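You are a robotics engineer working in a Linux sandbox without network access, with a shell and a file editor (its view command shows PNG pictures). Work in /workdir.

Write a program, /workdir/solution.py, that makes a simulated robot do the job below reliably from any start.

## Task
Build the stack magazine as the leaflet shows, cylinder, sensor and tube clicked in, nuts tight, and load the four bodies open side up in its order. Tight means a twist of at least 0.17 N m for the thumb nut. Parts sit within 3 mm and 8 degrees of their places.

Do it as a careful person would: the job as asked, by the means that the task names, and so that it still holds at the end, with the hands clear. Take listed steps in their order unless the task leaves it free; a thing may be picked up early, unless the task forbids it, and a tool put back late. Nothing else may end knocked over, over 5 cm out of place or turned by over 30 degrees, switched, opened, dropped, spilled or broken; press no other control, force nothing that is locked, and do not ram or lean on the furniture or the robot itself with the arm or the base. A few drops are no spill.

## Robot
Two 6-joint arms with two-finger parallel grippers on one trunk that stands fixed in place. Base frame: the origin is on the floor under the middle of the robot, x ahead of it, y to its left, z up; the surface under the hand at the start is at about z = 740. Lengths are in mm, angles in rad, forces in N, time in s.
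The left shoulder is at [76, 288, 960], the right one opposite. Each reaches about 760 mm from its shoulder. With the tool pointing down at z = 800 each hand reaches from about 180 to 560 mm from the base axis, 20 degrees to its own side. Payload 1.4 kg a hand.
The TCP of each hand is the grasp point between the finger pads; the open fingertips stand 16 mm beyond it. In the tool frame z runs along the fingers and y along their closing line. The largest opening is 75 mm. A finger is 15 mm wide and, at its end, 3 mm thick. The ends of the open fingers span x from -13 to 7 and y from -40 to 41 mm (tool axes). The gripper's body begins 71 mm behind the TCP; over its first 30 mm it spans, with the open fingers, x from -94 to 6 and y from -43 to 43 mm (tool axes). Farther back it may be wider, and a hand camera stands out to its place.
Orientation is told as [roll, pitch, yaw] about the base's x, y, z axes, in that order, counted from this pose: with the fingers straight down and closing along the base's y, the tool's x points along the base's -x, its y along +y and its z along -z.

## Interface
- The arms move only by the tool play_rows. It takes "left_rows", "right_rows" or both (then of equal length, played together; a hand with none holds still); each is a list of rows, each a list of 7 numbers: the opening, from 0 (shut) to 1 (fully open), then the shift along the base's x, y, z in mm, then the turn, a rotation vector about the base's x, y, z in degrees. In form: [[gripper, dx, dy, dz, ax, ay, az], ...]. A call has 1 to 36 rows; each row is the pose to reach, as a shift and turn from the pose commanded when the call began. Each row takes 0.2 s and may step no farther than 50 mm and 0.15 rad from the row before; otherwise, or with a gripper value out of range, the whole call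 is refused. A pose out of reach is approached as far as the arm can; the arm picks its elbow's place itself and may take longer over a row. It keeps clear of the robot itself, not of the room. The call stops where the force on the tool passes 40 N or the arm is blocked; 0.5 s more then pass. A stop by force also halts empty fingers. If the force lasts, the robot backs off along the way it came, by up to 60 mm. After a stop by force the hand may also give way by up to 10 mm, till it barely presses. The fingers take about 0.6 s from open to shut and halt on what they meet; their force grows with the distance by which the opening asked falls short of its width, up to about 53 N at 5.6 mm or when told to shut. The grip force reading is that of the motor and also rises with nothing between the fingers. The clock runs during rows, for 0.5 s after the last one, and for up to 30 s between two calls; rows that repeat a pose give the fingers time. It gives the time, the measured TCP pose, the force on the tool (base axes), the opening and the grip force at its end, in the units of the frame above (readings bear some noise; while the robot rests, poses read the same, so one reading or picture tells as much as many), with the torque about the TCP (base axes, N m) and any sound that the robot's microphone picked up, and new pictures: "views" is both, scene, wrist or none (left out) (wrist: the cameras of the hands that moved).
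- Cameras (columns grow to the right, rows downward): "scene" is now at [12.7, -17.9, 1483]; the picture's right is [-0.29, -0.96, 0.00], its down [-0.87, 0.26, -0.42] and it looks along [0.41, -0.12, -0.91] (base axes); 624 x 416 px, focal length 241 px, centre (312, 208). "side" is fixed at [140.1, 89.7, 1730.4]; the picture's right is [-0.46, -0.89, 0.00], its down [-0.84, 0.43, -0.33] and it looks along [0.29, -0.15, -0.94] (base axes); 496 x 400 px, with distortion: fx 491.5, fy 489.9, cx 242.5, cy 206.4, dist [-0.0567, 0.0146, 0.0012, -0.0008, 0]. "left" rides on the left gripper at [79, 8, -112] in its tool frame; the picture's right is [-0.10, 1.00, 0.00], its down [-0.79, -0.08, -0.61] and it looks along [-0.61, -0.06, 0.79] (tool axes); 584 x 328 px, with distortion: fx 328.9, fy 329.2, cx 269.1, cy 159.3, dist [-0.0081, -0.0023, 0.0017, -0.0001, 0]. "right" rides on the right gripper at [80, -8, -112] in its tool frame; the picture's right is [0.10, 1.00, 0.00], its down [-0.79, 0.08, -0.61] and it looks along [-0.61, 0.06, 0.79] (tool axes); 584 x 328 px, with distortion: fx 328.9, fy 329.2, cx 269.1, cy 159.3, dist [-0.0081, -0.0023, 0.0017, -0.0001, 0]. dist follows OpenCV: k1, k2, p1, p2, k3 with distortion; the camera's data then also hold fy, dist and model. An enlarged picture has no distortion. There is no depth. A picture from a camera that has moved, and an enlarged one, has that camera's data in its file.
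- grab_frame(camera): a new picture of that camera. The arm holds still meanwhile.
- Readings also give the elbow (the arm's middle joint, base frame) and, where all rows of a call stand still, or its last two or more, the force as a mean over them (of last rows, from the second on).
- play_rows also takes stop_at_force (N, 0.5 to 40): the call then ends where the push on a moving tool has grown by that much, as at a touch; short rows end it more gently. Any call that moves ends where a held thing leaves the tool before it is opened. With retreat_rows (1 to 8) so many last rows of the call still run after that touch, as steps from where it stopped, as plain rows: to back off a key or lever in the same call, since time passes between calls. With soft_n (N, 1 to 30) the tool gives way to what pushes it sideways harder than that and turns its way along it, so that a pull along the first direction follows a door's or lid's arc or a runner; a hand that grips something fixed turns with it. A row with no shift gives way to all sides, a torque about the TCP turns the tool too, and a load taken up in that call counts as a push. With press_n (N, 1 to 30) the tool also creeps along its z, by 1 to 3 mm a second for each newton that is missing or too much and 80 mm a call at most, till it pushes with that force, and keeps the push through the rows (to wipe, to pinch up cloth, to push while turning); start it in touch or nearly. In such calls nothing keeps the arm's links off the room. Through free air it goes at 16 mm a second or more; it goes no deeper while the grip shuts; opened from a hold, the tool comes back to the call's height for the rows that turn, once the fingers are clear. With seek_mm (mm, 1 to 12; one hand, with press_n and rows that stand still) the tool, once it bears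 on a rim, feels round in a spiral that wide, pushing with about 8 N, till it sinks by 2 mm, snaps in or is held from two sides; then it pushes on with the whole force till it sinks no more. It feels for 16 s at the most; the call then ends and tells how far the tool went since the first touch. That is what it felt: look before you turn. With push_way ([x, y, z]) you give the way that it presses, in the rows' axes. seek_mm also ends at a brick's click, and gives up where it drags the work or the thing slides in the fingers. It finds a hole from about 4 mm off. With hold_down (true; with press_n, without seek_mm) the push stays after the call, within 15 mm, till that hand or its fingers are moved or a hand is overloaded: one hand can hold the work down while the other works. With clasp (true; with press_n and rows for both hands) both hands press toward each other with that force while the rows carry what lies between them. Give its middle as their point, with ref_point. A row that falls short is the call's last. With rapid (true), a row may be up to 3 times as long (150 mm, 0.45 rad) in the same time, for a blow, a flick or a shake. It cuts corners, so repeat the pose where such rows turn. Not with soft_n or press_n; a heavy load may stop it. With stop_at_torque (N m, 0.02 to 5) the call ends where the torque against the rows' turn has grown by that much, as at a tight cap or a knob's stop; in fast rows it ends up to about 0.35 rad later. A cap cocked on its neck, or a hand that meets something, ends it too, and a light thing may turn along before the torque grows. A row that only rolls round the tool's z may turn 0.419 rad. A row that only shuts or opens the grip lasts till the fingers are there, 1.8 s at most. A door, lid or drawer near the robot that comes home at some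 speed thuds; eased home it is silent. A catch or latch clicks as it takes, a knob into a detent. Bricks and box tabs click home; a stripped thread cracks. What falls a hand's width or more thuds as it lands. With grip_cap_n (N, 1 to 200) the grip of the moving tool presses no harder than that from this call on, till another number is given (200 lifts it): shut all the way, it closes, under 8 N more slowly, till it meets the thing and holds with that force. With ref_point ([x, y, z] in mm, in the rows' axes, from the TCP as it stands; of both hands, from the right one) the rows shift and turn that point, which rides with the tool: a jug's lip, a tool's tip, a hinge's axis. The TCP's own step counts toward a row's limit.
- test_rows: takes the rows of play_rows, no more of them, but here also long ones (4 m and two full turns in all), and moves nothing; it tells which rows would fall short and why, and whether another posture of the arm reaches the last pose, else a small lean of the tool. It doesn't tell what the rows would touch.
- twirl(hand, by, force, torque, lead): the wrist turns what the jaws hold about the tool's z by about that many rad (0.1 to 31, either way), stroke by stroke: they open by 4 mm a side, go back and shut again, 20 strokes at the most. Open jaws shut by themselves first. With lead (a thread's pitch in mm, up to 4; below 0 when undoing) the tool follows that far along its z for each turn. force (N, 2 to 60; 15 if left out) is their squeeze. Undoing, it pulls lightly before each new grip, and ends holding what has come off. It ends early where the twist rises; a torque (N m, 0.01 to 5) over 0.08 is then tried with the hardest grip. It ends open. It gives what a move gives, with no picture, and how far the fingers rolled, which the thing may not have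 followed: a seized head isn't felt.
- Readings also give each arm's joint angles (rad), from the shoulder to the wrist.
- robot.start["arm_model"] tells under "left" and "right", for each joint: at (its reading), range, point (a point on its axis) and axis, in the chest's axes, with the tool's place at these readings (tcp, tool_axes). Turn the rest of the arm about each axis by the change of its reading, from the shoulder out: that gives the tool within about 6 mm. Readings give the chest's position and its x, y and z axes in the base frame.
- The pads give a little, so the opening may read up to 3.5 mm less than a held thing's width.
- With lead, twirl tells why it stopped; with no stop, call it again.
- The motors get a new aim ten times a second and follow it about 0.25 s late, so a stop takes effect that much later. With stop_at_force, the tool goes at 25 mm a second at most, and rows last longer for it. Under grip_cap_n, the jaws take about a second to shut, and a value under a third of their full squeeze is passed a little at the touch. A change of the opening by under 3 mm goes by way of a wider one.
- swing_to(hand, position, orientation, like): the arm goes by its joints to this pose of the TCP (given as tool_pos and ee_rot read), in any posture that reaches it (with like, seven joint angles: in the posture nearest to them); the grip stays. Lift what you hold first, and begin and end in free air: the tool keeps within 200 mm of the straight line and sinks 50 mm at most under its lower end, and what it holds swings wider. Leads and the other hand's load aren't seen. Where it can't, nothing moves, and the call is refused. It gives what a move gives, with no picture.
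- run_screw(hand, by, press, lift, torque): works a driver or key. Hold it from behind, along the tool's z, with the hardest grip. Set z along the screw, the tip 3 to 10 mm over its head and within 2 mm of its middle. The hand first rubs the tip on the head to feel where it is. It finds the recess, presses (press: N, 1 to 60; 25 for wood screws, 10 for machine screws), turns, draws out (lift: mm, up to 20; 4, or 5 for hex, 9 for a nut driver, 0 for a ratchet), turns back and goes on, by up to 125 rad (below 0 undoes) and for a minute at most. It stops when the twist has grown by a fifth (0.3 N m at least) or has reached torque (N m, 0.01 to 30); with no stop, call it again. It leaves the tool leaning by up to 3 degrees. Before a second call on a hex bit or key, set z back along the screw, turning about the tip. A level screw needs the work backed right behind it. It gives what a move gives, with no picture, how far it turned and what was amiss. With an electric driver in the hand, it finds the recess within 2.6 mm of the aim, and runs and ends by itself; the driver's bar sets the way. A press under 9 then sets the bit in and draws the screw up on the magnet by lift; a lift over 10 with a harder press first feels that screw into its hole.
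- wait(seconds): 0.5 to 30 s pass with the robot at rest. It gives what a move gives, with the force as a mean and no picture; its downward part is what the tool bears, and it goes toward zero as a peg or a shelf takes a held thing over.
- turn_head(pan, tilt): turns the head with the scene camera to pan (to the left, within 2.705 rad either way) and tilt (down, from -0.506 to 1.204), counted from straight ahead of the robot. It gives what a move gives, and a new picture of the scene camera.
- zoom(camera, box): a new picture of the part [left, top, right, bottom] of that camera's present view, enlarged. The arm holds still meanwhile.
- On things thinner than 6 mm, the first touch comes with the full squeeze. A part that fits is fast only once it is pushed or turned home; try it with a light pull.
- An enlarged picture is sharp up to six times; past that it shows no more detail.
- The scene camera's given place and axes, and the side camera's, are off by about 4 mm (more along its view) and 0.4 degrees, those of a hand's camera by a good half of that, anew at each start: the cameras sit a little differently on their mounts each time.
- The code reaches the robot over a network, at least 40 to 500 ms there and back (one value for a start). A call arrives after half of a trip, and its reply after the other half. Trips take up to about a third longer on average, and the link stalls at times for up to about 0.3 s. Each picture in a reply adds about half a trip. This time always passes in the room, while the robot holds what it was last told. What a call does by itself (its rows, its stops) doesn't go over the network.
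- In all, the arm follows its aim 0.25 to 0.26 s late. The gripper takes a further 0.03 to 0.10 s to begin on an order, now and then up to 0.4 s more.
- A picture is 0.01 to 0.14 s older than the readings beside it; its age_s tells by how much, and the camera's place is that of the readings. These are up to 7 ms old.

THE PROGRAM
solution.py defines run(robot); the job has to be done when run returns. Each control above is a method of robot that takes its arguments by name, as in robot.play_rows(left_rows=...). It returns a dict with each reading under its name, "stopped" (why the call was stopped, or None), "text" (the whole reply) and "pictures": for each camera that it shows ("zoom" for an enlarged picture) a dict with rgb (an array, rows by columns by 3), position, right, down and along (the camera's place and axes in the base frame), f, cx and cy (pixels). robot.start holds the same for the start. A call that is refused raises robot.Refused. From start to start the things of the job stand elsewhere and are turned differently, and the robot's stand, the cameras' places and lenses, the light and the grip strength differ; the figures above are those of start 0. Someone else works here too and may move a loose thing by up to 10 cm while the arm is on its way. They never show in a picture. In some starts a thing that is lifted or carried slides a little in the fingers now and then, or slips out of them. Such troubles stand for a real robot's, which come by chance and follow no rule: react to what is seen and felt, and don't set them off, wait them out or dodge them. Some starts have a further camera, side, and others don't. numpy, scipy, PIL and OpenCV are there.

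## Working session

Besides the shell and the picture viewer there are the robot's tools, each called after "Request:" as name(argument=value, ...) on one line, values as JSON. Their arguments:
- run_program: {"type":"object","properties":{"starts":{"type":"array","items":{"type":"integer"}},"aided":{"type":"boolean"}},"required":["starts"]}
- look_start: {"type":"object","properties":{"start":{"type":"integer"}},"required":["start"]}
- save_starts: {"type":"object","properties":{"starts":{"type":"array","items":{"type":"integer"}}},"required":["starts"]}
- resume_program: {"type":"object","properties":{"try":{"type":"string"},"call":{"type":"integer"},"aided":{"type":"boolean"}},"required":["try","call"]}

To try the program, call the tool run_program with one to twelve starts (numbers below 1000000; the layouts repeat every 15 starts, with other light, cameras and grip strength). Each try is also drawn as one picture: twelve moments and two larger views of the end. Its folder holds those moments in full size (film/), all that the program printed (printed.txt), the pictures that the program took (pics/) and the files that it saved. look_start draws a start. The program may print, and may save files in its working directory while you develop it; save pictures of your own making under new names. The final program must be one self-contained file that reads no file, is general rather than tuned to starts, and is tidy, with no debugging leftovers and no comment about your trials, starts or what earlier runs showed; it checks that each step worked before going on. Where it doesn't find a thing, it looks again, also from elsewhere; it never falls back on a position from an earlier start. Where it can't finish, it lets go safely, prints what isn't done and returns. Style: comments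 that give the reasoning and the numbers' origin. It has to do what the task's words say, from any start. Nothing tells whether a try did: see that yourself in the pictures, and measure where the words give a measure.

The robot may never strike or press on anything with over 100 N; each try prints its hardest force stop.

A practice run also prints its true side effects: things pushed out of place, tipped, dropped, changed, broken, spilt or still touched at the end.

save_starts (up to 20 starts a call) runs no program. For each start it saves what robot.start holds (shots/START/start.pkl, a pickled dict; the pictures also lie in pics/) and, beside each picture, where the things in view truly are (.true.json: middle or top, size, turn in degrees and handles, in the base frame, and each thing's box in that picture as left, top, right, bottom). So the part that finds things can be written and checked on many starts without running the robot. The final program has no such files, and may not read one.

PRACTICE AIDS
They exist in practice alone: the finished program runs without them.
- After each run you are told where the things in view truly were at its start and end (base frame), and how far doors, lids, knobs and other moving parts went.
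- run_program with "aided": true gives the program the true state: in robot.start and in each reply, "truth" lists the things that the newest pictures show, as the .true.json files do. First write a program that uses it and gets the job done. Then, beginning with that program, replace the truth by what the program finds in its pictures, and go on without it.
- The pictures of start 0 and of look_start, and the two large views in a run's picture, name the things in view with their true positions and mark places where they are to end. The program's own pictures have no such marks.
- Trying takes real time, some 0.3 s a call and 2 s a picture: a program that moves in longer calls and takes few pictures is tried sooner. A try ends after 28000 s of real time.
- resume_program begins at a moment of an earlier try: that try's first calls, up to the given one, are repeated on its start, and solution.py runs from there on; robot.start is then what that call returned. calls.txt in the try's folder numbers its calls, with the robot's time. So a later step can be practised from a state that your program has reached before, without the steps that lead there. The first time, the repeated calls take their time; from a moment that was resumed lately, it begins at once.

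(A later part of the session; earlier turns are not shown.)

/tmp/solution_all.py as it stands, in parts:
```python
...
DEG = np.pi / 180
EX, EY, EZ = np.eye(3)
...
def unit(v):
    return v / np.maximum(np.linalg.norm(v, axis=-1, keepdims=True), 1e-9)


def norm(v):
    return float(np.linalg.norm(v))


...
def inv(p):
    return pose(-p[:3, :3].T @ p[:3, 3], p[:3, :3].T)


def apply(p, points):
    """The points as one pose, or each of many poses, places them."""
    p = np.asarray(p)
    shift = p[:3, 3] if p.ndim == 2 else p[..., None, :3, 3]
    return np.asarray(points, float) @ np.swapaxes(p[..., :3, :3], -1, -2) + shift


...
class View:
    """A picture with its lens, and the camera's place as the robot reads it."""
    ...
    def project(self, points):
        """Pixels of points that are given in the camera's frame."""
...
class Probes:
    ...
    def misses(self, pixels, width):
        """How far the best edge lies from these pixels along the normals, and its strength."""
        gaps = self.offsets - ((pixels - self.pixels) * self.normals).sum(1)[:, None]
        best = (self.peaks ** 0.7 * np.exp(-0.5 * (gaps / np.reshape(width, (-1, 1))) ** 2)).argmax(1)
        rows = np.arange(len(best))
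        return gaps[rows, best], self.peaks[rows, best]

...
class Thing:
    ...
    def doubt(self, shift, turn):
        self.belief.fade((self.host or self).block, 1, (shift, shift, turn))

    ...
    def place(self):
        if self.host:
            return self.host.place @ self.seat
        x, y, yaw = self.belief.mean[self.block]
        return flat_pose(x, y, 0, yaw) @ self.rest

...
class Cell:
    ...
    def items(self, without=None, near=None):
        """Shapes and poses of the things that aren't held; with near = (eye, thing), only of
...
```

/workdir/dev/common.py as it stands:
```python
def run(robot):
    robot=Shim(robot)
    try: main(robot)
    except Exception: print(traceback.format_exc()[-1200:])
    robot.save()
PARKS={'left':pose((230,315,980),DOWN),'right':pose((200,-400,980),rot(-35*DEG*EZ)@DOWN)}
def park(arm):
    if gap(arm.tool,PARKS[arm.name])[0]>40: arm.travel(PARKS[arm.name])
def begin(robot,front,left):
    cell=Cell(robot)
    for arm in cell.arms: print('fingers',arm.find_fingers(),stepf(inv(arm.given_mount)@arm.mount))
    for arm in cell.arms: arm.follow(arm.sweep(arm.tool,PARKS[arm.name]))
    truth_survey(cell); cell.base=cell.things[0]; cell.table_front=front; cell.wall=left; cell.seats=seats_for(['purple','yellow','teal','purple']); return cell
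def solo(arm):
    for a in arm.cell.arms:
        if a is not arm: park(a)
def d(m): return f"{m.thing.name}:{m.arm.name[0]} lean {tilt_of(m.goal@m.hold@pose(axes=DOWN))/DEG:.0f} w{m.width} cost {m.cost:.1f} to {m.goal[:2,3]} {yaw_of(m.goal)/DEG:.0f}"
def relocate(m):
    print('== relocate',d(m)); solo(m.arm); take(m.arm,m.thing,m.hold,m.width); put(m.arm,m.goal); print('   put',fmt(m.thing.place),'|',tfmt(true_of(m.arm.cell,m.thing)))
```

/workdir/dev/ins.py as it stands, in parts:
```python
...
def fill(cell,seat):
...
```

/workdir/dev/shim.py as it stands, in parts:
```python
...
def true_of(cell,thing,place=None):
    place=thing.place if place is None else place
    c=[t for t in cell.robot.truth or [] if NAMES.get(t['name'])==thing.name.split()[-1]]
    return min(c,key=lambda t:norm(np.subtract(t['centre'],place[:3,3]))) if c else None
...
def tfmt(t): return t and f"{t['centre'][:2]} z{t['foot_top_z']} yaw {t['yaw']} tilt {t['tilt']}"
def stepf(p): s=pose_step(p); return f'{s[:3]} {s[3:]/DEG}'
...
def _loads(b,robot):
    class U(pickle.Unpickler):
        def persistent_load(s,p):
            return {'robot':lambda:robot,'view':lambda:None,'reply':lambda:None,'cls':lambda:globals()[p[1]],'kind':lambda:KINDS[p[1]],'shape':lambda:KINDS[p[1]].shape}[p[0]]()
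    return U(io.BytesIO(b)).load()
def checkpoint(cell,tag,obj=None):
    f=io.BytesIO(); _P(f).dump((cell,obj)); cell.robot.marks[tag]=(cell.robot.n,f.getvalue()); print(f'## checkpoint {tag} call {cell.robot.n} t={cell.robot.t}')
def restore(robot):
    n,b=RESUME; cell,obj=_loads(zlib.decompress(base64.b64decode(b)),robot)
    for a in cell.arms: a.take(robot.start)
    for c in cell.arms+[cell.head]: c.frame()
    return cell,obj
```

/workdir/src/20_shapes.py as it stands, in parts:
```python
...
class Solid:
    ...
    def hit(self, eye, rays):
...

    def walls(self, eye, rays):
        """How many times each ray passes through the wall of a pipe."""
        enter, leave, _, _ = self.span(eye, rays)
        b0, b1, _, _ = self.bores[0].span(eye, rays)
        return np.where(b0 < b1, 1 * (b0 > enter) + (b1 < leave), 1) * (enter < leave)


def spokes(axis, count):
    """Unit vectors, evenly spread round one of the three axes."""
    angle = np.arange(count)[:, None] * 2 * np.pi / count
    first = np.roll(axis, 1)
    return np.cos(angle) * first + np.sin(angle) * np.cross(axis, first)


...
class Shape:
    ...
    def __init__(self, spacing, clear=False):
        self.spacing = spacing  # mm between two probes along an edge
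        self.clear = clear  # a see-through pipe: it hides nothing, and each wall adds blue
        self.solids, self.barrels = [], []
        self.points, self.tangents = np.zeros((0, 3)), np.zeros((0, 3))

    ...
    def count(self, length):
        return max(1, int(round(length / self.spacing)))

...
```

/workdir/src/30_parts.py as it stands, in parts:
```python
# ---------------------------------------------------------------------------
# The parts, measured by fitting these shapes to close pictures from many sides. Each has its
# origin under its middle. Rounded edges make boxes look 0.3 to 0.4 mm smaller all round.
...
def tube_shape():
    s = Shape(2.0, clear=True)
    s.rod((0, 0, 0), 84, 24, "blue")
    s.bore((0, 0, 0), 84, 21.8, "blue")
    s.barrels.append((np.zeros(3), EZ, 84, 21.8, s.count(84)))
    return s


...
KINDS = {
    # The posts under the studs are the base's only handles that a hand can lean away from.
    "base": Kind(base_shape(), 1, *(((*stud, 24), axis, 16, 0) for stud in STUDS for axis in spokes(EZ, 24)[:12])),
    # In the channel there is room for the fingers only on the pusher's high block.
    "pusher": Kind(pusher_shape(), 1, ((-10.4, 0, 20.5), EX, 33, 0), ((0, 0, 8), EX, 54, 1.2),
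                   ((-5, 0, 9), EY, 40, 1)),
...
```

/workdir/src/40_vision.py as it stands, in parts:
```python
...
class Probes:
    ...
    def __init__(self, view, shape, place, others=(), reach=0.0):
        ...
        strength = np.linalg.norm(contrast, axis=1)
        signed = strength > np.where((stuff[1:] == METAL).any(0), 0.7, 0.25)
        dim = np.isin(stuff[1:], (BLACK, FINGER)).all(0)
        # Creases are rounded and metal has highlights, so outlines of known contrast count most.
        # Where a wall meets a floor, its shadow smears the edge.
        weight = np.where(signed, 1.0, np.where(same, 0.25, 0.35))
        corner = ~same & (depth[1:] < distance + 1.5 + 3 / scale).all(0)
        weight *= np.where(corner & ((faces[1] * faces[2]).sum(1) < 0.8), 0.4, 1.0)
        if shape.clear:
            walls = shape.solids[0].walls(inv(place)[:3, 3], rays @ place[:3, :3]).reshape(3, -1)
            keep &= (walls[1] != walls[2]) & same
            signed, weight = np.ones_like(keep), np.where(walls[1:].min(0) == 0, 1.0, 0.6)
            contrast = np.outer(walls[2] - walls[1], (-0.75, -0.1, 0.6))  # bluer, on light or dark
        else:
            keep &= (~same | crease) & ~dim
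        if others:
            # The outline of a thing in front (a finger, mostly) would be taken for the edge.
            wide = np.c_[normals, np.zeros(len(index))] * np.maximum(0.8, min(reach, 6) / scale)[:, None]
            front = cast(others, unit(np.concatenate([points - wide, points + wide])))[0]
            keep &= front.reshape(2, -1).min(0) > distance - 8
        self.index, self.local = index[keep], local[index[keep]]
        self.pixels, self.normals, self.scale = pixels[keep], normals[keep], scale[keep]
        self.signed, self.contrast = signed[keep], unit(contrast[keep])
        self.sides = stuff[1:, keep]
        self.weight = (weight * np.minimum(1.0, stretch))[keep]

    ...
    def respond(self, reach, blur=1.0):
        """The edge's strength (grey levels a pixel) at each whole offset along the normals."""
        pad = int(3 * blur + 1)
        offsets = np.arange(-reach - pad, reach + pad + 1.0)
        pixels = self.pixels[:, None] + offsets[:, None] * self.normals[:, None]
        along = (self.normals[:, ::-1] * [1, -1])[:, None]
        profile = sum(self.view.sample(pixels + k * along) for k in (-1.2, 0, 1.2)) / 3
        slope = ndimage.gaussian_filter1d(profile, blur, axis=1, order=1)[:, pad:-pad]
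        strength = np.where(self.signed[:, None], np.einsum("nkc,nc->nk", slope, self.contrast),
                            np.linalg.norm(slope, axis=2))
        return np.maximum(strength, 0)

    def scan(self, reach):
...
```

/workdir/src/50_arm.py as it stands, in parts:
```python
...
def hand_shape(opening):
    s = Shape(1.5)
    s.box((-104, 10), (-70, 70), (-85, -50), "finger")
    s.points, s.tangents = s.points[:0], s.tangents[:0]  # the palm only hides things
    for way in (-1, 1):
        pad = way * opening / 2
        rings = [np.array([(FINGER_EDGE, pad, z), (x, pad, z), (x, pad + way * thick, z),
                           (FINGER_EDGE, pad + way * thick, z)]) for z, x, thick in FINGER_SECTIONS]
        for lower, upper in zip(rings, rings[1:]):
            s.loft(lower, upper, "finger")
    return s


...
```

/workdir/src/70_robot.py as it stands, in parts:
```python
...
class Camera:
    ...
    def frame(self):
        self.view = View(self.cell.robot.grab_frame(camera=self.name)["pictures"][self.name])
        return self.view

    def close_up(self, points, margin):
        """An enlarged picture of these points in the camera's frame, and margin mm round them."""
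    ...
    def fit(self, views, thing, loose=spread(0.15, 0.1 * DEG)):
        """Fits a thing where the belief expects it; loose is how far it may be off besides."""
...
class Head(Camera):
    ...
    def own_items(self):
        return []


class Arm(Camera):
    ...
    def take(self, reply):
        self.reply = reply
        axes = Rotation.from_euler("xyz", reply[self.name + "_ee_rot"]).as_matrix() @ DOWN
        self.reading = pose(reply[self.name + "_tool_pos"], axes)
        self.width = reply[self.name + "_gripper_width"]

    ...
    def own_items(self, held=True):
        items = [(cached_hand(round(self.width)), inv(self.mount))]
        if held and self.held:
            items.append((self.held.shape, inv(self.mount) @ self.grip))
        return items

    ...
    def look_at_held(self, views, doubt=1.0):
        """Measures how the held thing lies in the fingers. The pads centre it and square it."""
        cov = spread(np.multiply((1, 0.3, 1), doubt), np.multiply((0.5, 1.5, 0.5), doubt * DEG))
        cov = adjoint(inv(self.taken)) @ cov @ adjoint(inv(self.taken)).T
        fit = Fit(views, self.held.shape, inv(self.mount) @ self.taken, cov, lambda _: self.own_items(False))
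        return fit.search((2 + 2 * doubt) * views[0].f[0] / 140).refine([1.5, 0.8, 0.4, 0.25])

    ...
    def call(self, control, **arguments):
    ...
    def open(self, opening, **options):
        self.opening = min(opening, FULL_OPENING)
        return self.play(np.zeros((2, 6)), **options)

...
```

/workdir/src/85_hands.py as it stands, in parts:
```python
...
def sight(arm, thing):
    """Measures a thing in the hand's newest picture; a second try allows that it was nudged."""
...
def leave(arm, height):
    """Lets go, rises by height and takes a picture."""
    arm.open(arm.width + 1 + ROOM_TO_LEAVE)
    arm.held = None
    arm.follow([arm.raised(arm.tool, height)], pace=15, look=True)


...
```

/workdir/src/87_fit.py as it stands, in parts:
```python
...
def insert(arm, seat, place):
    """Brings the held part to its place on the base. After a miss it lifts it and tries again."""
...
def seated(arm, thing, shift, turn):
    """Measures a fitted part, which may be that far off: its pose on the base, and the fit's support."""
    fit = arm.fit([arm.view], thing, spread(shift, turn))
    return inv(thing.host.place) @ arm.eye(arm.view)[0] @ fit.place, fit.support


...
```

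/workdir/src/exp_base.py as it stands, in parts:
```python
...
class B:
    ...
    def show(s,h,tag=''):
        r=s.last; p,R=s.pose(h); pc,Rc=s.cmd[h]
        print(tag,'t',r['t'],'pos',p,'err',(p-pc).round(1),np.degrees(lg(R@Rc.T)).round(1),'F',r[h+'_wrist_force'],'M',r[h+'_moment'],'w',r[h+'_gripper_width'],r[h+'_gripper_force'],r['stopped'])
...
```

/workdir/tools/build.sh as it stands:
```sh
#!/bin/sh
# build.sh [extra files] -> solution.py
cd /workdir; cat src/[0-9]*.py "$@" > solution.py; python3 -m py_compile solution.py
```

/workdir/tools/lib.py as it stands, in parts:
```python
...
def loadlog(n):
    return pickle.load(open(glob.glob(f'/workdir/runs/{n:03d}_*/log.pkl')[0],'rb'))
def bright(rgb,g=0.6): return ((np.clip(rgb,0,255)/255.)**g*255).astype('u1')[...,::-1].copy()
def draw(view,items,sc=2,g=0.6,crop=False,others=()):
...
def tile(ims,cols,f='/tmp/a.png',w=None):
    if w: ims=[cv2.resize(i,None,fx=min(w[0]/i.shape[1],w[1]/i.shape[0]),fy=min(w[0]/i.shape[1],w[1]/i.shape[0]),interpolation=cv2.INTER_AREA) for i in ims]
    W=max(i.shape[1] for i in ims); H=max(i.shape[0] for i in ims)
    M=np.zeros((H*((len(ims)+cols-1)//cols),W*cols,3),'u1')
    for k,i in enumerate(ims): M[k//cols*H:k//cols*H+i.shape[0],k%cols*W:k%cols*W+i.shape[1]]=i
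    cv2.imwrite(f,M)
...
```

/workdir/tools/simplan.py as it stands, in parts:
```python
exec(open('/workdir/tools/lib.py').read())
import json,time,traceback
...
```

Request:
resume_program(try="runs/018_start1", call=67, aided=true)

```text
start 1: the program ran to its end; ended at 764 s after 174 calls; force stops 0; side effects: mg tube is still touched; picture: runs/027_start1/film.png
truly, at the start (base frame, mm): magazine base middle [501.0, 109.0, 771.0], turned 85.0 degrees; pusher block middle [329.0, 312.0, 751.0], turned 146.0 degrees; tube bridge middle [305.0, 72.0, 747.0], turned -5.0 degrees; wide-bore cylinder body middle [498.0, -380.0, 752.0], turned -73.0 degrees; wide-bore cylinder body middle [323.0, -239.0, 752.0], turned 119.0 degrees; wide-bore cylinder body middle [390.0, -364.0, 752.0], turned -37.0 degrees; wide-bore cylinder body middle [367.0, -158.0, 752.0], turned -22.0 degrees; feed cylinder middle [464.0, 302.0, 756.0], turned -22.0 degrees; light sensor middle [381.0, 206.0, 761.0], turned 57.0 degrees; thumb nut middle [315.0, 228.0, 746.0], turned -33.0 degrees; thumb nut middle [315.0, -47.0, 746.0], turned 121.0 degrees; stack tube middle [449.0, -138.0, 782.0], turned 127.0 degrees; magazine leaflet middle [738.0, 90.0, 873.0], turned -97.0 degrees
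truly, at the end (base frame, mm): magazine base middle [389.0, 88.0, 771.0], turned 50.0 degrees; pusher block middle [392.0, 90.0, 763.0], turned 51.0 degrees; tube bridge middle [361.0, 54.0, 785.0], turned 50.0 degrees; wide-bore cylinder body middle [498.0, -380.0, 752.0], turned -73.0 degrees; wide-bore cylinder body middle [323.0, -239.0, 752.0], turned 119.0 degrees; wide-bore cylinder body middle [390.0, -364.0, 752.0], turned -37.0 degrees; wide-bore cylinder body middle [367.0, -158.0, 752.0], turned -22.0 degrees; feed cylinder middle [430.0, 138.0, 774.0], turned 50.0 degrees; light sensor middle [291.0, 42.0, 769.0], turned 51.0 degrees; thumb nut middle [316.0, 91.0, 798.0], turned 23.0 degrees; thumb nut middle [405.0, 17.0, 798.0], turned 87.0 degrees; stack tube middle [361.0, 52.0, 845.0], turned -30.0 degrees; magazine leaflet middle [738.0, 90.0, 873.0], turned -97.0 degrees
.03] F [1.0, 1.0, 6.8] 
   seated [ 0.6   0.45 -0.24] [ 0.27 -0.15  0.03] 0.98 TRUE [361.0, 55.0] z[778.0, 792.0] yaw 50.0 tilt 0 base [389.0, 89.0] z[740.0, 803.0] yaw 50.0 tilt 0 None
## checkpoint bridge done call 98 t=283.2
===== nut:l lean 0 w22 cost 0.2 to [316.36  91.05] 50
## checkpoint nut taken call 103 t=298.3
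    [105] grip nut  [ 0.09 -0.01  0.54] [0.  0.8 0. ]
    [108] lined in 3 [-0.24 -0.37  0.23] [ 0.09 -0.02 -0.18]
    [110] at [ 0.08 -0.01 -1.06] [ 0.   -0.25 -0.07] F [-0.4, 0.7, 8.3] 
    [162] nut h 51.91 rows 23 twist -0.12 stopped in row 19 (left hand): the torqu
    [163] nut h 51.55 rows 9 twist 0.43 
   seated [-0.05  0.15 -6.26] [-0.1   0.09  0.  ] 0.77 TRUE [316.0, 91.0] z[792.0, 804.0] yaw 22.0 tilt 0 base [389.0, 89.0] z[740.0, 803.0] yaw 50.0 tilt 0 None
## checkpoint nut done call 165 t=506.5
===== nut:r lean 0 w22 cost 0.2 to [404.04  16.46] 110
## checkpoint nut taken call 169 t=519.4
    [171] grip nut  [-0.44  0.02  0.27] [-0.01  0.84 -0.  ]
    [174] lined in 3 [-0.12  0.07 -1.09] [-0.18  0.02  0.09]
    [176] at [-0.21 -0.2  -0.93] [-0.24 -0.    0.01] F [-2.4, -3.3, 7.6] 
    [227] nut h 51.77 rows 9 twist 0.0 
    [231] nut h 51.64 rows 23 twist -0.12 stopped in row 16 (right hand): the torq
    [232] nut h 51.34 rows 9 twist 0.37 
   seated [ 0.27 -0.27 -6.66] [-0.   -0.04  0.  ] 0.71 TRUE [405.0, 17.0] z[792.0, 804.0] yaw 87.0 tilt 0 base [389.0, 88.0] z[740.0, 803.0] yaw 50.0 tilt 0 None
## checkpoint nut done call 234 t=742.9
===== tube:r lean 0 w48 cost 0.3 to [359.46  53.62] -30
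    [236] fit right tube sup 0.59 len 112 innov [0.59 1.45 0.01] [ 0.06 -0.02  0.01]
## checkpoint tube taken call 238 t=756.0
Traceback (most recent call last):
  File "solution.py", line 1733, in run
    try: main(robot)
         ~~~~^^^^^^^
  File "solution.py", line 1797, in main
    if not seat.part: fill(cell,seat)
                      ~~~~^^^^^^^^^^^
  File "solution.py", line 1785, in fill
    insert(arm,seat,S)
    ~~~~~~^^^^^^^^^^^^
  File "solution.py", line 1576, in insert
    check_grip(arm)
    ~~~~~~~~~~^^^^^
  File "solution.py", line 1759, in check_grip
    t=arm.taken; _cg(arm); print(f'    [{arm.cell.robot.n}] grip {arm.held.name} {"SLID" if arm.taken is not t else ""} {stepf(arm.grip@inv(t))}')
                 ~~~^^^^^
  File "solution.py", line 1471, in check_grip
    raise Trouble(f"the {arm.held.name} doesn't lie in the fingers as it should")
<run_path>.Trouble: the tube doesn't lie in the fingers as it should
```

```bash
cd /workdir; export OMP_NUM_THREADS=1; head -20 runs/027_start1/printed.txt; cat > tools/show.py <<'E'
# show.py RUN call... : pictures of these calls (negative = from the end)
exec(open('/workdir/tools/lib.py').read())
d=sys.argv[1]; d=glob.glob(f'/workdir/runs/{int(d):03d}_*')[0] if d.isdigit() else '/workdir/runs/'+d
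start,log,marks=pickle.load(open(d+'/log.pkl','rb'))
total=len(open(d+'/calls.txt').read().strip().split('\n')); off=total-len(log); ims=[]
for c in map(int,sys.argv[2:]):
    c=c if c>0 else total+1+c
    n,k,r=log[c-off-1]
    for name,p in r.get('pictures',{}).items():
        im=bright(p['rgb'],0.7); cv2.putText(im,f'{c} {name}',(5,15),0,0.5,(0,0,255),1); ims.append(im)
tile(ims,min(3,len(ims)))
E
python3 tools/show.py 27 235 236 237 239 240
```

```text
===== sensor:r lean 0 w24 cost 0.2 to [291.47  42.13] 50
## checkpoint sensor taken call 74 t=206.5
    [76] grip sensor  [ 0.09 -0.03 -0.08] [ 0.06 -0.24  0.02]
    [80] lined in 4 [ 0.53  0.5  -0.07] [-0.18 -0.14  0.05]
    [82] at [-0.09 -0.8  -1.46] [-0.24 -0.09  0.1 ] F [-1.2, -1.4, 6.4] snap
   seated [0.04 0.25 0.38] [-0.03 -0.13 -0.01] 0.88 TRUE [291.0, 43.0] z[748.0, 790.0] yaw 51.0 tilt 0 base [389.0, 89.0] z[740.0, 803.0] yaw 50.0 tilt 0 None
## checkpoint sensor done call 84 t=236.0
===== bridge:r lean 0 w56 cost 0.2 to [360.22  53.6 ] 50
## checkpoint bridge taken call 87 t=245.9
    [90] grip bridge  [-0.15 -0.07 -0.77] [ 0.12 -1.18  0.34]
    [94] lined in 4 [-0.09  0.18  0.15] [0.01 0.09 0.03]
    [96] at [0.67 0.25 0.32] [0.22 0.17 0.03] F [1.0, 1.0, 6.8] 
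   seated [ 0.6   0.45 -0.24] [ 0.27 -0.15  0.03] 0.98 TRUE [361.0, 55.0] z[778.0, 792.0] yaw 50.0 tilt 0 base [389.0, 89.0] z[740.0, 803.0] yaw 50.0 tilt 0 None
## checkpoint bridge done call 98 t=283.2
===== nut:l lean 0 w22 cost 0.2 to [316.36  91.05] 50
## checkpoint nut taken call 103 t=298.3
    [105] grip nut  [ 0.09 -0.01  0.54] [0.  0.8 0. ]
    [108] lined in 3 [-0.24 -0.37  0.23] [ 0.09 -0.02 -0.18]
    [110] at [ 0.08 -0.01 -1.06] [ 0.   -0.25 -0.07] F [-0.4, 0.7, 8.3] 
    [162] nut h 51.91 rows 23 twist -0.12 stopped in row 19 (left hand): the torqu
```

View /tmp/a.png

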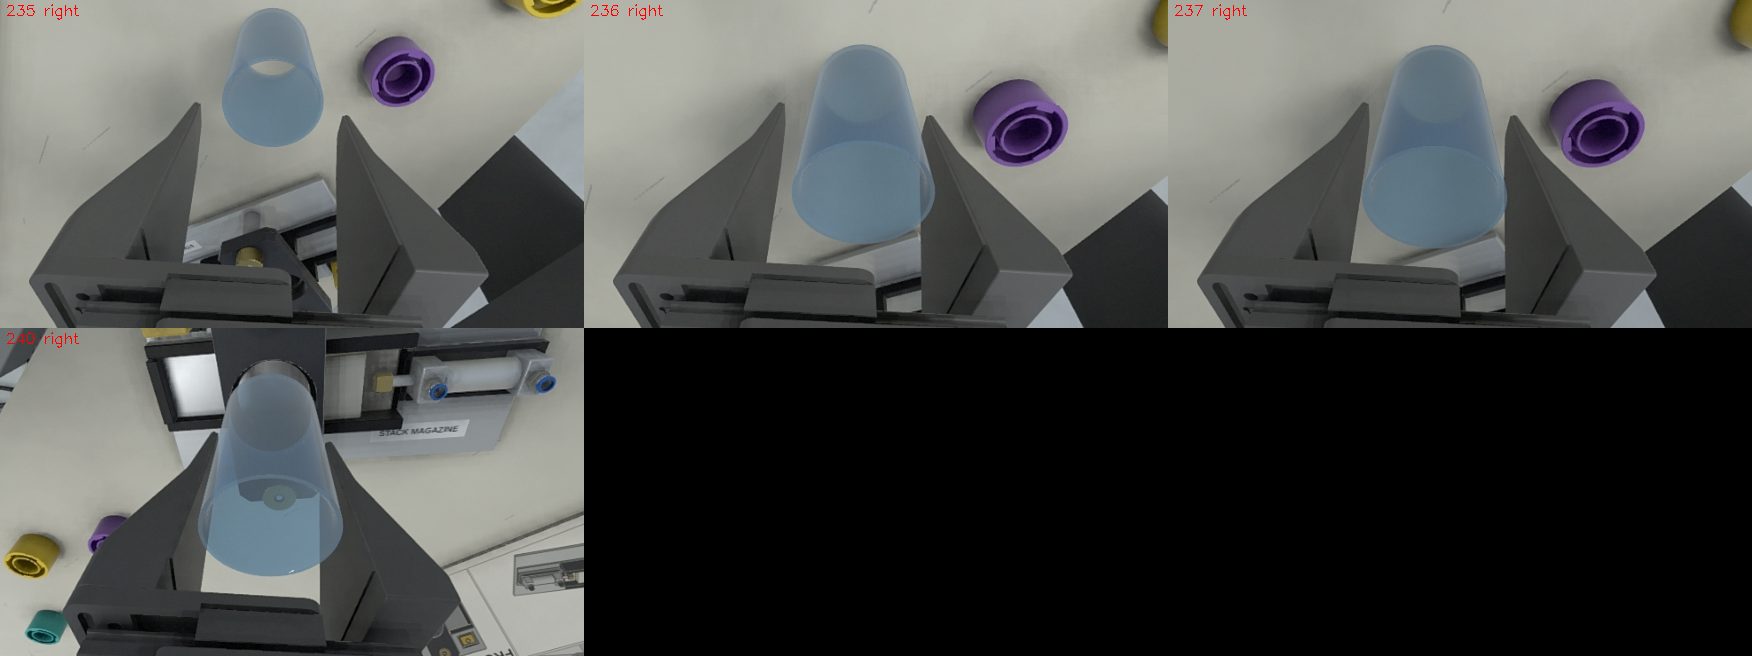

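```bash
cd /workdir; export OMP_NUM_THREADS=1; cat >> tools/lib.py <<'E'
def opened(d):
    d=glob.glob(f'/workdir/runs/{int(d):03d}_*')[0] if str(d).isdigit() else '/workdir/runs/'+d
    start,log,marks=pickle.load(open(d+'/log.pkl','rb'))
    total=len(open(d+'/calls.txt').read().strip().split('\n')); off=total-len(log)
    return start,{off+1+k:e for k,e in enumerate(log)},marks
E
cat > /tmp/v.py <<'E'
exec(open('/workdir/tools/lib.py').read()); exec(open('/workdir/dev/shim.py').read())
start,log,marks=opened(27)
cell,(arm,thing,S,seat)=_loads(marks['tube taken'][1],None)
ims=[]
for c,n in ((240,'right'),(241,'zoom')):
    v=View(log[c][2]['pictures'][n])
    f=arm.look_at_held([v],1); print(c,f.support,stepf(arm.mount@f.place@inv(arm.grip)))
    ims+= [cv2.resize(bright(v.rgb),None,fx=1.5,fy=1.5),draw(v,[(thing.shape,f.place)],1.5,others=arm.own_items(False))]
    p=f.probes[0]; gap_,st=p.misses(v.project(apply(f.place,p.local)),np.maximum(.25*p.scale,.8))
    r=np.linalg.norm(p.local[:,:2],axis=1).round(0); z=np.where(p.local[:,2]<.1,0,np.where(p.local[:,2]>83.9,84,40))
    for key in sorted(set(zip(r,z))):
        m=(r==key[0])&(z==key[1]); print(key,m.sum(),'found',((st>0)&(abs(gap_)<.6*p.scale))[m].mean().round(2),'strength',np.median(st[m]).round(1),'w',p.weight[m].mean().round(2))
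tile(ims,2)
E
python3 /tmp/v.py
```

```text
240 0.1594432189877916 [-0.14  0.01 -0.03] [-0.   -0.13 -0.  ]
(np.float64(22.0), np.int64(0)) 35 found 0.0 strength 0.0 w 0.58
(np.float64(22.0), np.int64(40)) 63 found 0.22 strength 2.5 w 0.33
(np.float64(22.0), np.int64(84)) 23 found 0.09 strength 0.0 w 0.54
(np.float64(24.0), np.int64(0)) 38 found 0.26 strength 0.0 w 0.94
(np.float64(24.0), np.int64(40)) 78 found 0.05 strength 0.0 w 0.55
(np.float64(24.0), np.int64(84)) 9 found 0.33 strength 0.0 w 0.67
241 0.25242832774064994 [0.05 0.08 0.11] [ 0.06 -0.47 -0.01]
(np.float64(22.0), np.int64(0)) 36 found 0.0 strength 0.0 w 0.58
(np.float64(22.0), np.int64(40)) 64 found 0.31 strength 2.7 w 0.33
(np.float64(22.0), np.int64(84)) 23 found 0.26 strength 0.0 w 0.54
(np.float64(24.0), np.int64(0)) 36 found 0.39 strength 1.3 w 0.94
(np.float64(24.0), np.int64(40)) 80 found 0.1 strength 0.0 w 0.54
(np.float64(24.0), np.int64(84)) 9 found 0.67 strength 3.0 w 0.7
```

View /tmp/a.png

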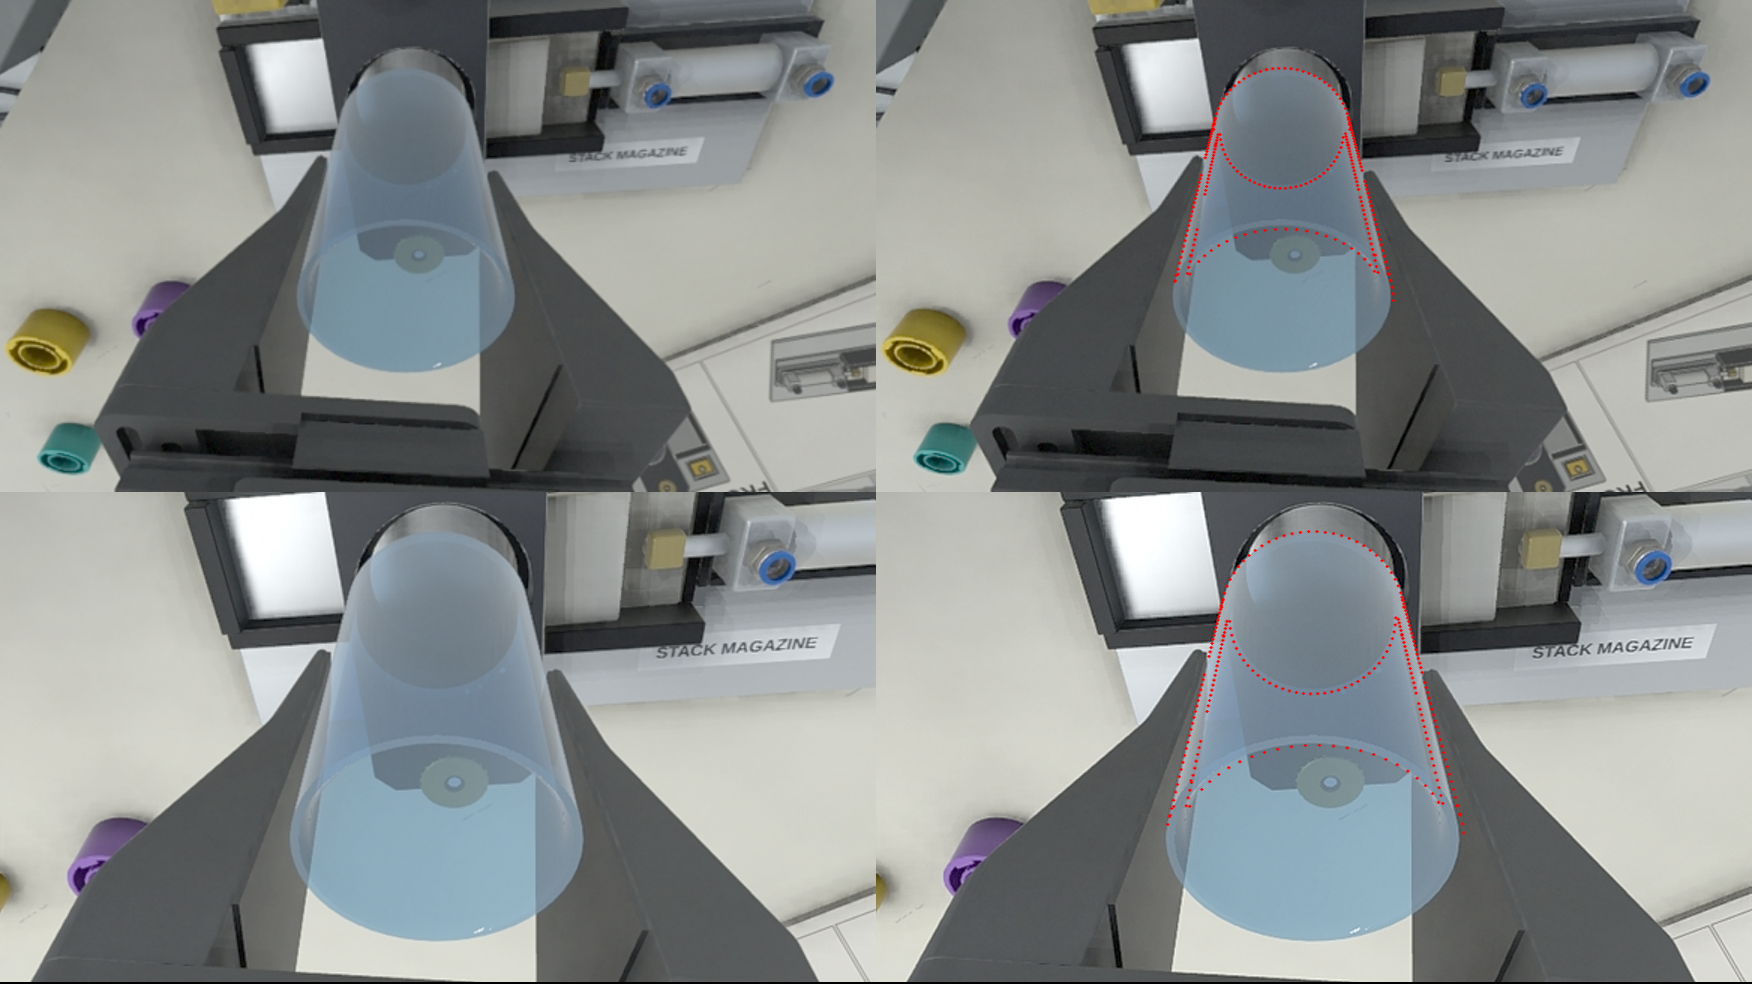

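```bash
cd /workdir; export OMP_NUM_THREADS=1; cat > /tmp/v.py <<'E'
exec(open('/workdir/tools/lib.py').read()); exec(open('/workdir/dev/shim.py').read())
start,log,marks=opened(27)
cell,(arm,thing,S,seat)=_loads(marks['tube taken'][1],None)
v=View(log[240][2]['pictures']['right'])
for px in ((215,262),(260,268),(310,272),(345,283)):
    ray=arm.mount[:3,:3]@np.r_[(np.array(px)-v.centre)/v.f,1]; e=arm.mount[:3,3]
    print([ (e+ray*(x-e[0])/ray[0]).round(1) for x in (0,6,10)])
E
python3 /tmp/v.py
python3 - <<'E'
p='/workdir/src/40_vision.py'; s=open(p).read()
a=s.index("        if shape.clear:"); b=s.index("        else:\n            keep &= (~same")
s=s[:a]+'''        if shape.clear:
            covered = shape.solids[0].hit(inv(place)[:3, 3], rays @ place[:3, :3])[0].reshape(3, -1) < np.inf
            keep &= (covered[1] != covered[2]) & same
            signed, weight = np.ones_like(keep), np.ones(len(keep))
            contrast = np.outer(np.where(covered[2], 1, -1), (-1, 0, 1))
'''+s[b:]
s=s.replace('''        strength = np.where(self.signed[:, None], np.einsum("nkc,nc->nk", slope, self.contrast),
                            np.linalg.norm(slope, axis=2))
        return np.maximum(strength, 0)
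''','''        size = np.linalg.norm(slope, axis=2)
        expected = np.einsum("nkc,nc->nk", slope, self.contrast)
        return np.where(self.signed[:, None], np.clip(expected, 0, size), size)
''')
s=s.replace('''        self.signed, self.contrast = signed[keep], unit(contrast[keep])
''','''        # A clear wall makes light ground darker and dark ground lighter, but both a little bluer.
        self.signed, self.contrast = signed[keep], unit(contrast[keep]) * (4 if shape.clear else 1)
''')
open(p,'w').write(s)
p='/workdir/src/20_shapes.py'; s=open(p).read()
a=s.index("    def walls(self"); b=s.index("def spokes(")
s=s[:a].rstrip()+"\n\n\n"+s[b:]
s=s.replace("# a see-through pipe: it hides nothing, and each wall adds blue","# it hides nothing, and only its outline shows well")
open(p,'w').write(s)
p='/workdir/src/30_parts.py'; s=open(p).read()
s=s.replace("    s.barrels.append((np.zeros(3), EZ, 84, 21.8, s.count(84)))\n","")
open(p,'w').write(s)
E
```

```text
[array([  0. , -15.1, -58.7]), array([  6. , -14.6, -62.8]), array([ 10. , -14.2, -65.5])]
[array([  0. ,  -3.2, -59.7]), array([  6. ,  -3.6, -63.8]), array([ 10. ,  -3.8, -66.4])]
[array([  0. ,  10.2, -60.1]), array([  6. ,   8.7, -64.1]), array([ 10. ,   7.7, -66.7])]
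[array([  0. ,  19.1, -62.8]), array([  6. ,  17. , -66.5]), array([ 10. ,  15.5, -69.1])]
```

```bash
cd /workdir; export OMP_NUM_THREADS=1; sed -i 's/s.box((-104, 10), (-70, 70), (-85, -50), "finger")/s.box((-104, 3), (-70, 70), (-85, -59), "finger")/' src/50_arm.py; cat > /tmp/v.py <<'E'
exec(open('/workdir/tools/lib.py').read()); exec(open('/workdir/dev/shim.py').read())
start,log,marks=opened(27)
cell,(arm,thing,S,seat)=_loads(marks['tube taken'][1],None); thing.shape=KINDS['tube'].shape
ims=[]
for c,n in ((240,'right'),(241,'zoom')):
    v=View(log[c][2]['pictures'][n])
    for db in (1,5):
        f=arm.look_at_held([v],db); print(c,f.support,stepf(arm.mount@f.place@inv(arm.grip)),np.sqrt(np.diag(f.cov))[:3])
    ims+= [draw(v,[(thing.shape,f.place)],1.5,others=arm.own_items(False))]
arm.held=None
for c in (235,236,237):
    arm.take(log[c][2]); v=View(log[c][2]['pictures']['right']); thing.doubt(2,0); f=arm.fit([v],thing); print(c,f.support,stepf(inv(f.guess)@f.place))
ims+= [draw(v,[(thing.shape,f.place)],1.5,others=arm.own_items(False))]
tile(ims,2)
E
python3 /tmp/v.py
```

```text
240 0.9862549464453768 [-0.33 -0.01  1.12] [-0.36 -0.3   0.  ] [0.19 0.15 0.29]
240 0.9898640341120771 [-0.57  0.03  1.33] [-0.4 -0.1 -0. ] [0.2  0.15 0.3 ]
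241 0.9964644391024909 [-0.33 -0.06  1.18] [-0.32 -0.25  0.01] [0.17 0.13 0.26]
241 1.0000000000000002 [-0.54 -0.04  1.36] [-0.34 -0.06  0.01] [0.17 0.13 0.27]
235 0.9780399641498825 [-1.02 -0.46 -0.38] [0.15 0.02 0.04]
236 1.0000000000000002 [-0.04  0.69 -0.89] [ 0.17 -0.06  0.03]
237 0.9939356950098084 [ 1.61  0.26 -0.77] [ 0.12 -0.08  0.02]
```

View /tmp/a.png

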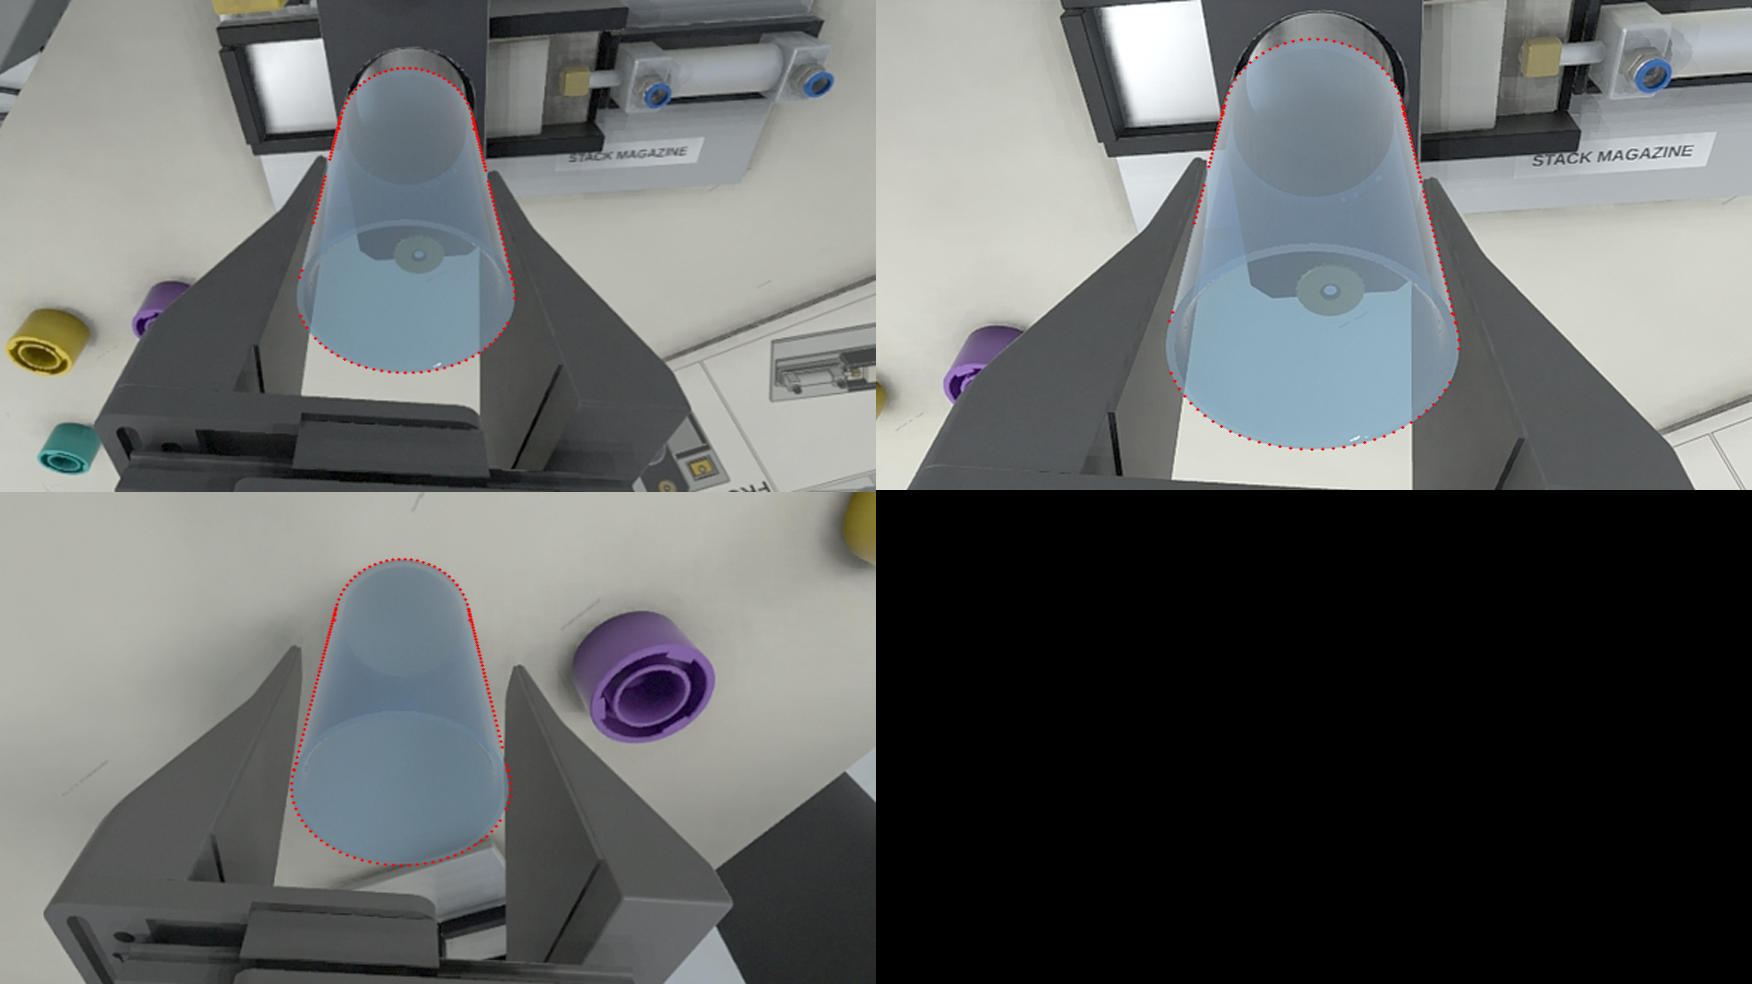

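```bash
cd /workdir
cat > dev/e6.py <<'E'
def main(robot):
    cell,(arm,thing,S,seat)=restore(robot); base=cell.base
    insert(arm,seat,S); seat.part=thing; thing.host,thing.seat=base,S
    leave(arm,70); sight(arm,base); p,sup=seated(arm,thing,1,1*DEG)
    print('   seated',stepf(inv(S)@p),f'{sup:.2f}','TRUE',tfmt(true_of(cell,thing)),'base',tfmt(true_of(cell,base)),arm.reply.get('heard'))
    checkpoint(cell,'tube done')
    for seat in cell.seats:
        if not seat.part: fill(cell,seat)
    for a in cell.arms: park(a)
    cell.head.frame(); cell.head.close_up(apply(inv(cell.head.view.pose),base.corners),30)
E
python3 tools/resume.py 27 "tube taken"; tools/build.sh dev/shim.py dev/state.py dev/common.py dev/ins.py dev/e6.py
```

```text
/workdir/runs/027_start1 call 238
```

Request:
resume_program(try="runs/027_start1", call=238, aided=true)

```text
start 1: the program ran to its end; ended at 964 s after 71 calls; force stops 0; side effects: none; picture: runs/028_start1/film.png
truly, at the start (base frame, mm): magazine base middle [501.0, 109.0, 771.0], turned 85.0 degrees; pusher block middle [329.0, 312.0, 751.0], turned 146.0 degrees; tube bridge middle [305.0, 72.0, 747.0], turned -5.0 degrees; wide-bore cylinder body middle [498.0, -380.0, 752.0], turned -73.0 degrees; wide-bore cylinder body middle [323.0, -239.0, 752.0], turned 119.0 degrees; wide-bore cylinder body middle [390.0, -364.0, 752.0], turned -37.0 degrees; wide-bore cylinder body middle [367.0, -158.0, 752.0], turned -22.0 degrees; feed cylinder middle [464.0, 302.0, 756.0], turned -22.0 degrees; light sensor middle [381.0, 206.0, 761.0], turned 57.0 degrees; thumb nut middle [315.0, 228.0, 746.0], turned -33.0 degrees; thumb nut middle [315.0, -47.0, 746.0], turned 121.0 degrees; stack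 tube middle [449.0, -138.0, 782.0], turned 127.0 degrees; magazine leaflet middle [738.0, 90.0, 873.0], turned -97.0 degrees
truly, at the end (base frame, mm): magazine base middle [389.0, 88.0, 771.0], turned 50.0 degrees; pusher block middle [392.0, 90.0, 763.0], turned 51.0 degrees; tube bridge middle [361.0, 54.0, 785.0], turned 50.0 degrees; wide-bore cylinder body middle [360.0, 55.0, 839.0], turned 171.0 degrees; wide-bore cylinder body middle [361.0, 55.0, 789.0], turned -51.0 degrees; wide-bore cylinder body middle [361.0, 55.0, 814.0], turned -148.0 degrees; wide-bore cylinder body middle [362.0, 54.0, 764.0], turned 29.0 degrees; feed cylinder middle [430.0, 138.0, 774.0], turned 50.0 degrees; light sensor middle [291.0, 42.0, 769.0], turned 51.0 degrees; thumb nut middle [316.0, 91.0, 798.0], turned 23.0 degrees; thumb nut middle [405.0, 17.0, 798.0], turned 87.0 degrees; stack tube middle [361.0, 54.0, 824.0], turned -30.0 degrees
lt 0 None
## checkpoint tube done call 250 t=783.3
===== purple body:r lean 0 w40 cost 0.3 to [360.    54.32] 30
## checkpoint purple body taken call 254 t=795.8
    [256] grip purple body  [-0.47  0.07 -0.17] [-0.07  0.24 -0.  ]
    [258] lined in 2 [0.48 0.21 0.38] [ 0.06 -0.   -0.11]
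    [260] at [0.78 0.15 0.74] [ 0.08 -0.16 -0.1 ] F [-0.6, 0.2, 1.0] 
    [262] fit right purple body sup 0.11 len 29 innov [0.55 1.27 0.21] [-0.21  0.39  0.  ]
   seated [0.55 1.27 0.21] [-0.21  0.39  0.  ] 0.11 TRUE [362.0, 54.0] z[752.0, 777.0] yaw 30.0 tilt 0 base [389.0, 88.0] z[740.0, 803.0] yaw 50.0 tilt 0 None
## checkpoint purple body done call 262 t=816.1
===== yellow body:r lean 0 w40 cost 0.3 to [361.34  54.36] -50
## checkpoint yellow body taken call 267 t=832.4
    [270] grip yellow body  [-0.15  0.16  0.24] [ 0.1  -0.58 -0.01]
    [273] lined in 3 [-0.81  0.83 -0.53] [0.09 0.03 0.13]
    [275] at [-0.04  0.82  0.51] [ 0.06 -0.11  0.2 ] F [0.3, -0.7, -0.1] 
    [277] fit right yellow body sup 0.13 len 34 innov [-1.03  0.12  0.32] [-0.14 -0.16 -0.  ]
   seated [-1.03  0.12  0.32] [-0.14 -0.16 -0.  ] 0.13 TRUE [361.0, 55.0] z[777.0, 802.0] yaw -51.0 tilt 0 base [389.0, 88.0] z[740.0, 803.0] yaw 50.0 tilt 0 None
## checkpoint yellow body done call 277 t=862.2
===== teal body:r lean 0 w40 cost 0.3 to [362.03  54.49] -150
## checkpoint teal body taken call 282 t=881.2
    [285] grip teal body  [-0.06  0.07 -0.35] [ 0.09 -0.2  -0.  ]
    [287] lined in 2 [ 0.41 -0.2   0.5 ] [-0.32  0.02  0.1 ]
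    [289] at [ 1.4  -0.35  0.56] [-0.34 -0.13  0.12] F [-1.7, -2.7, 0.3] 
    [291] fit right teal body sup 0.14 len 37 innov [-0.57 -1.48  0.28] [ 0.08 -0.5   0.  ]
   seated [-0.57 -1.48  0.28] [ 0.08 -0.5   0.  ] 0.14 TRUE [361.0, 55.0] z[802.0, 827.0] yaw -148.0 tilt 0 base [389.0, 88.0] z[740.0, 803.0] yaw 50.0 tilt 0 None
## checkpoint teal body done call 291 t=908.8
===== purple body:r lean 0 w40 cost 0.4 to [362.57  54.39] 170
## checkpoint purple body taken call 296 t=927.1
    [299] grip purple body  [-0.2   0.03  0.6 ] [ 0.15  0.23 -0.  ]
    [301] lined in 2 [0.86 0.09 1.55] [-0.01 -0.17 -0.26]
    [303] at [-0.49 -0.17 -0.3 ] [-0.04 -0.01  0.22] F [1.2, 1.7, 0.7] 
    [305] fit right purple body sup 0.18 len 44 innov [-2.69  0.88 -1.25] [-0.32 -0.89  0.02]
   seated [-2.69  0.88 -1.25] [-0.32 -0.89  0.02] 0.18 TRUE [360.0, 55.0] z[827.0, 852.0] yaw 171.0 tilt 0 base [389.0, 88.0] z[740.0, 803.0] yaw 50.0 tilt 0 None
## checkpoint purple body done call 305 t=955.1
```

```bash
cd /workdir; export OMP_NUM_THREADS=1; head -8 runs/028_start1/printed.txt; python3 tools/show.py 28 250 260 262 277 291 305 -1; python3 - <<'E'
exec(open('/workdir/tools/lib.py').read())
s,log,m=opened(28)
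print([(c,r.get('heard')) for c,(n,k,r) in log.items() if r.get('heard')])
E
```

```text
    [244] grip tube  [-0.35 -0.05  1.19] [-0.33 -0.29  0.01]
    [246] lined in 2 [ 0.42 -0.29  0.24] [ 0.26  0.   -0.01]
    [248] at [ 0.58  0.35 -0.81] [ 0.11 -0.11  0.  ] F [3.0, 2.1, 8.6] snap
   seated [-0.85  0.66 -0.46] [-0.09  0.4  -0.01] 0.98 TRUE [361.0, 54.0] z[782.0, 866.0] yaw -30.0 tilt 0 base [389.0, 88.0] z[740.0, 803.0] yaw 50.0 tilt 0 None
## checkpoint tube done call 250 t=783.3
===== purple body:r lean 0 w40 cost 0.3 to [360.    54.32] 30
## checkpoint purple body taken call 254 t=795.8
    [256] grip purple body  [-0.47  0.07 -0.17] [-0.07  0.24 -0.  ]
[(248, 'snap')]
```

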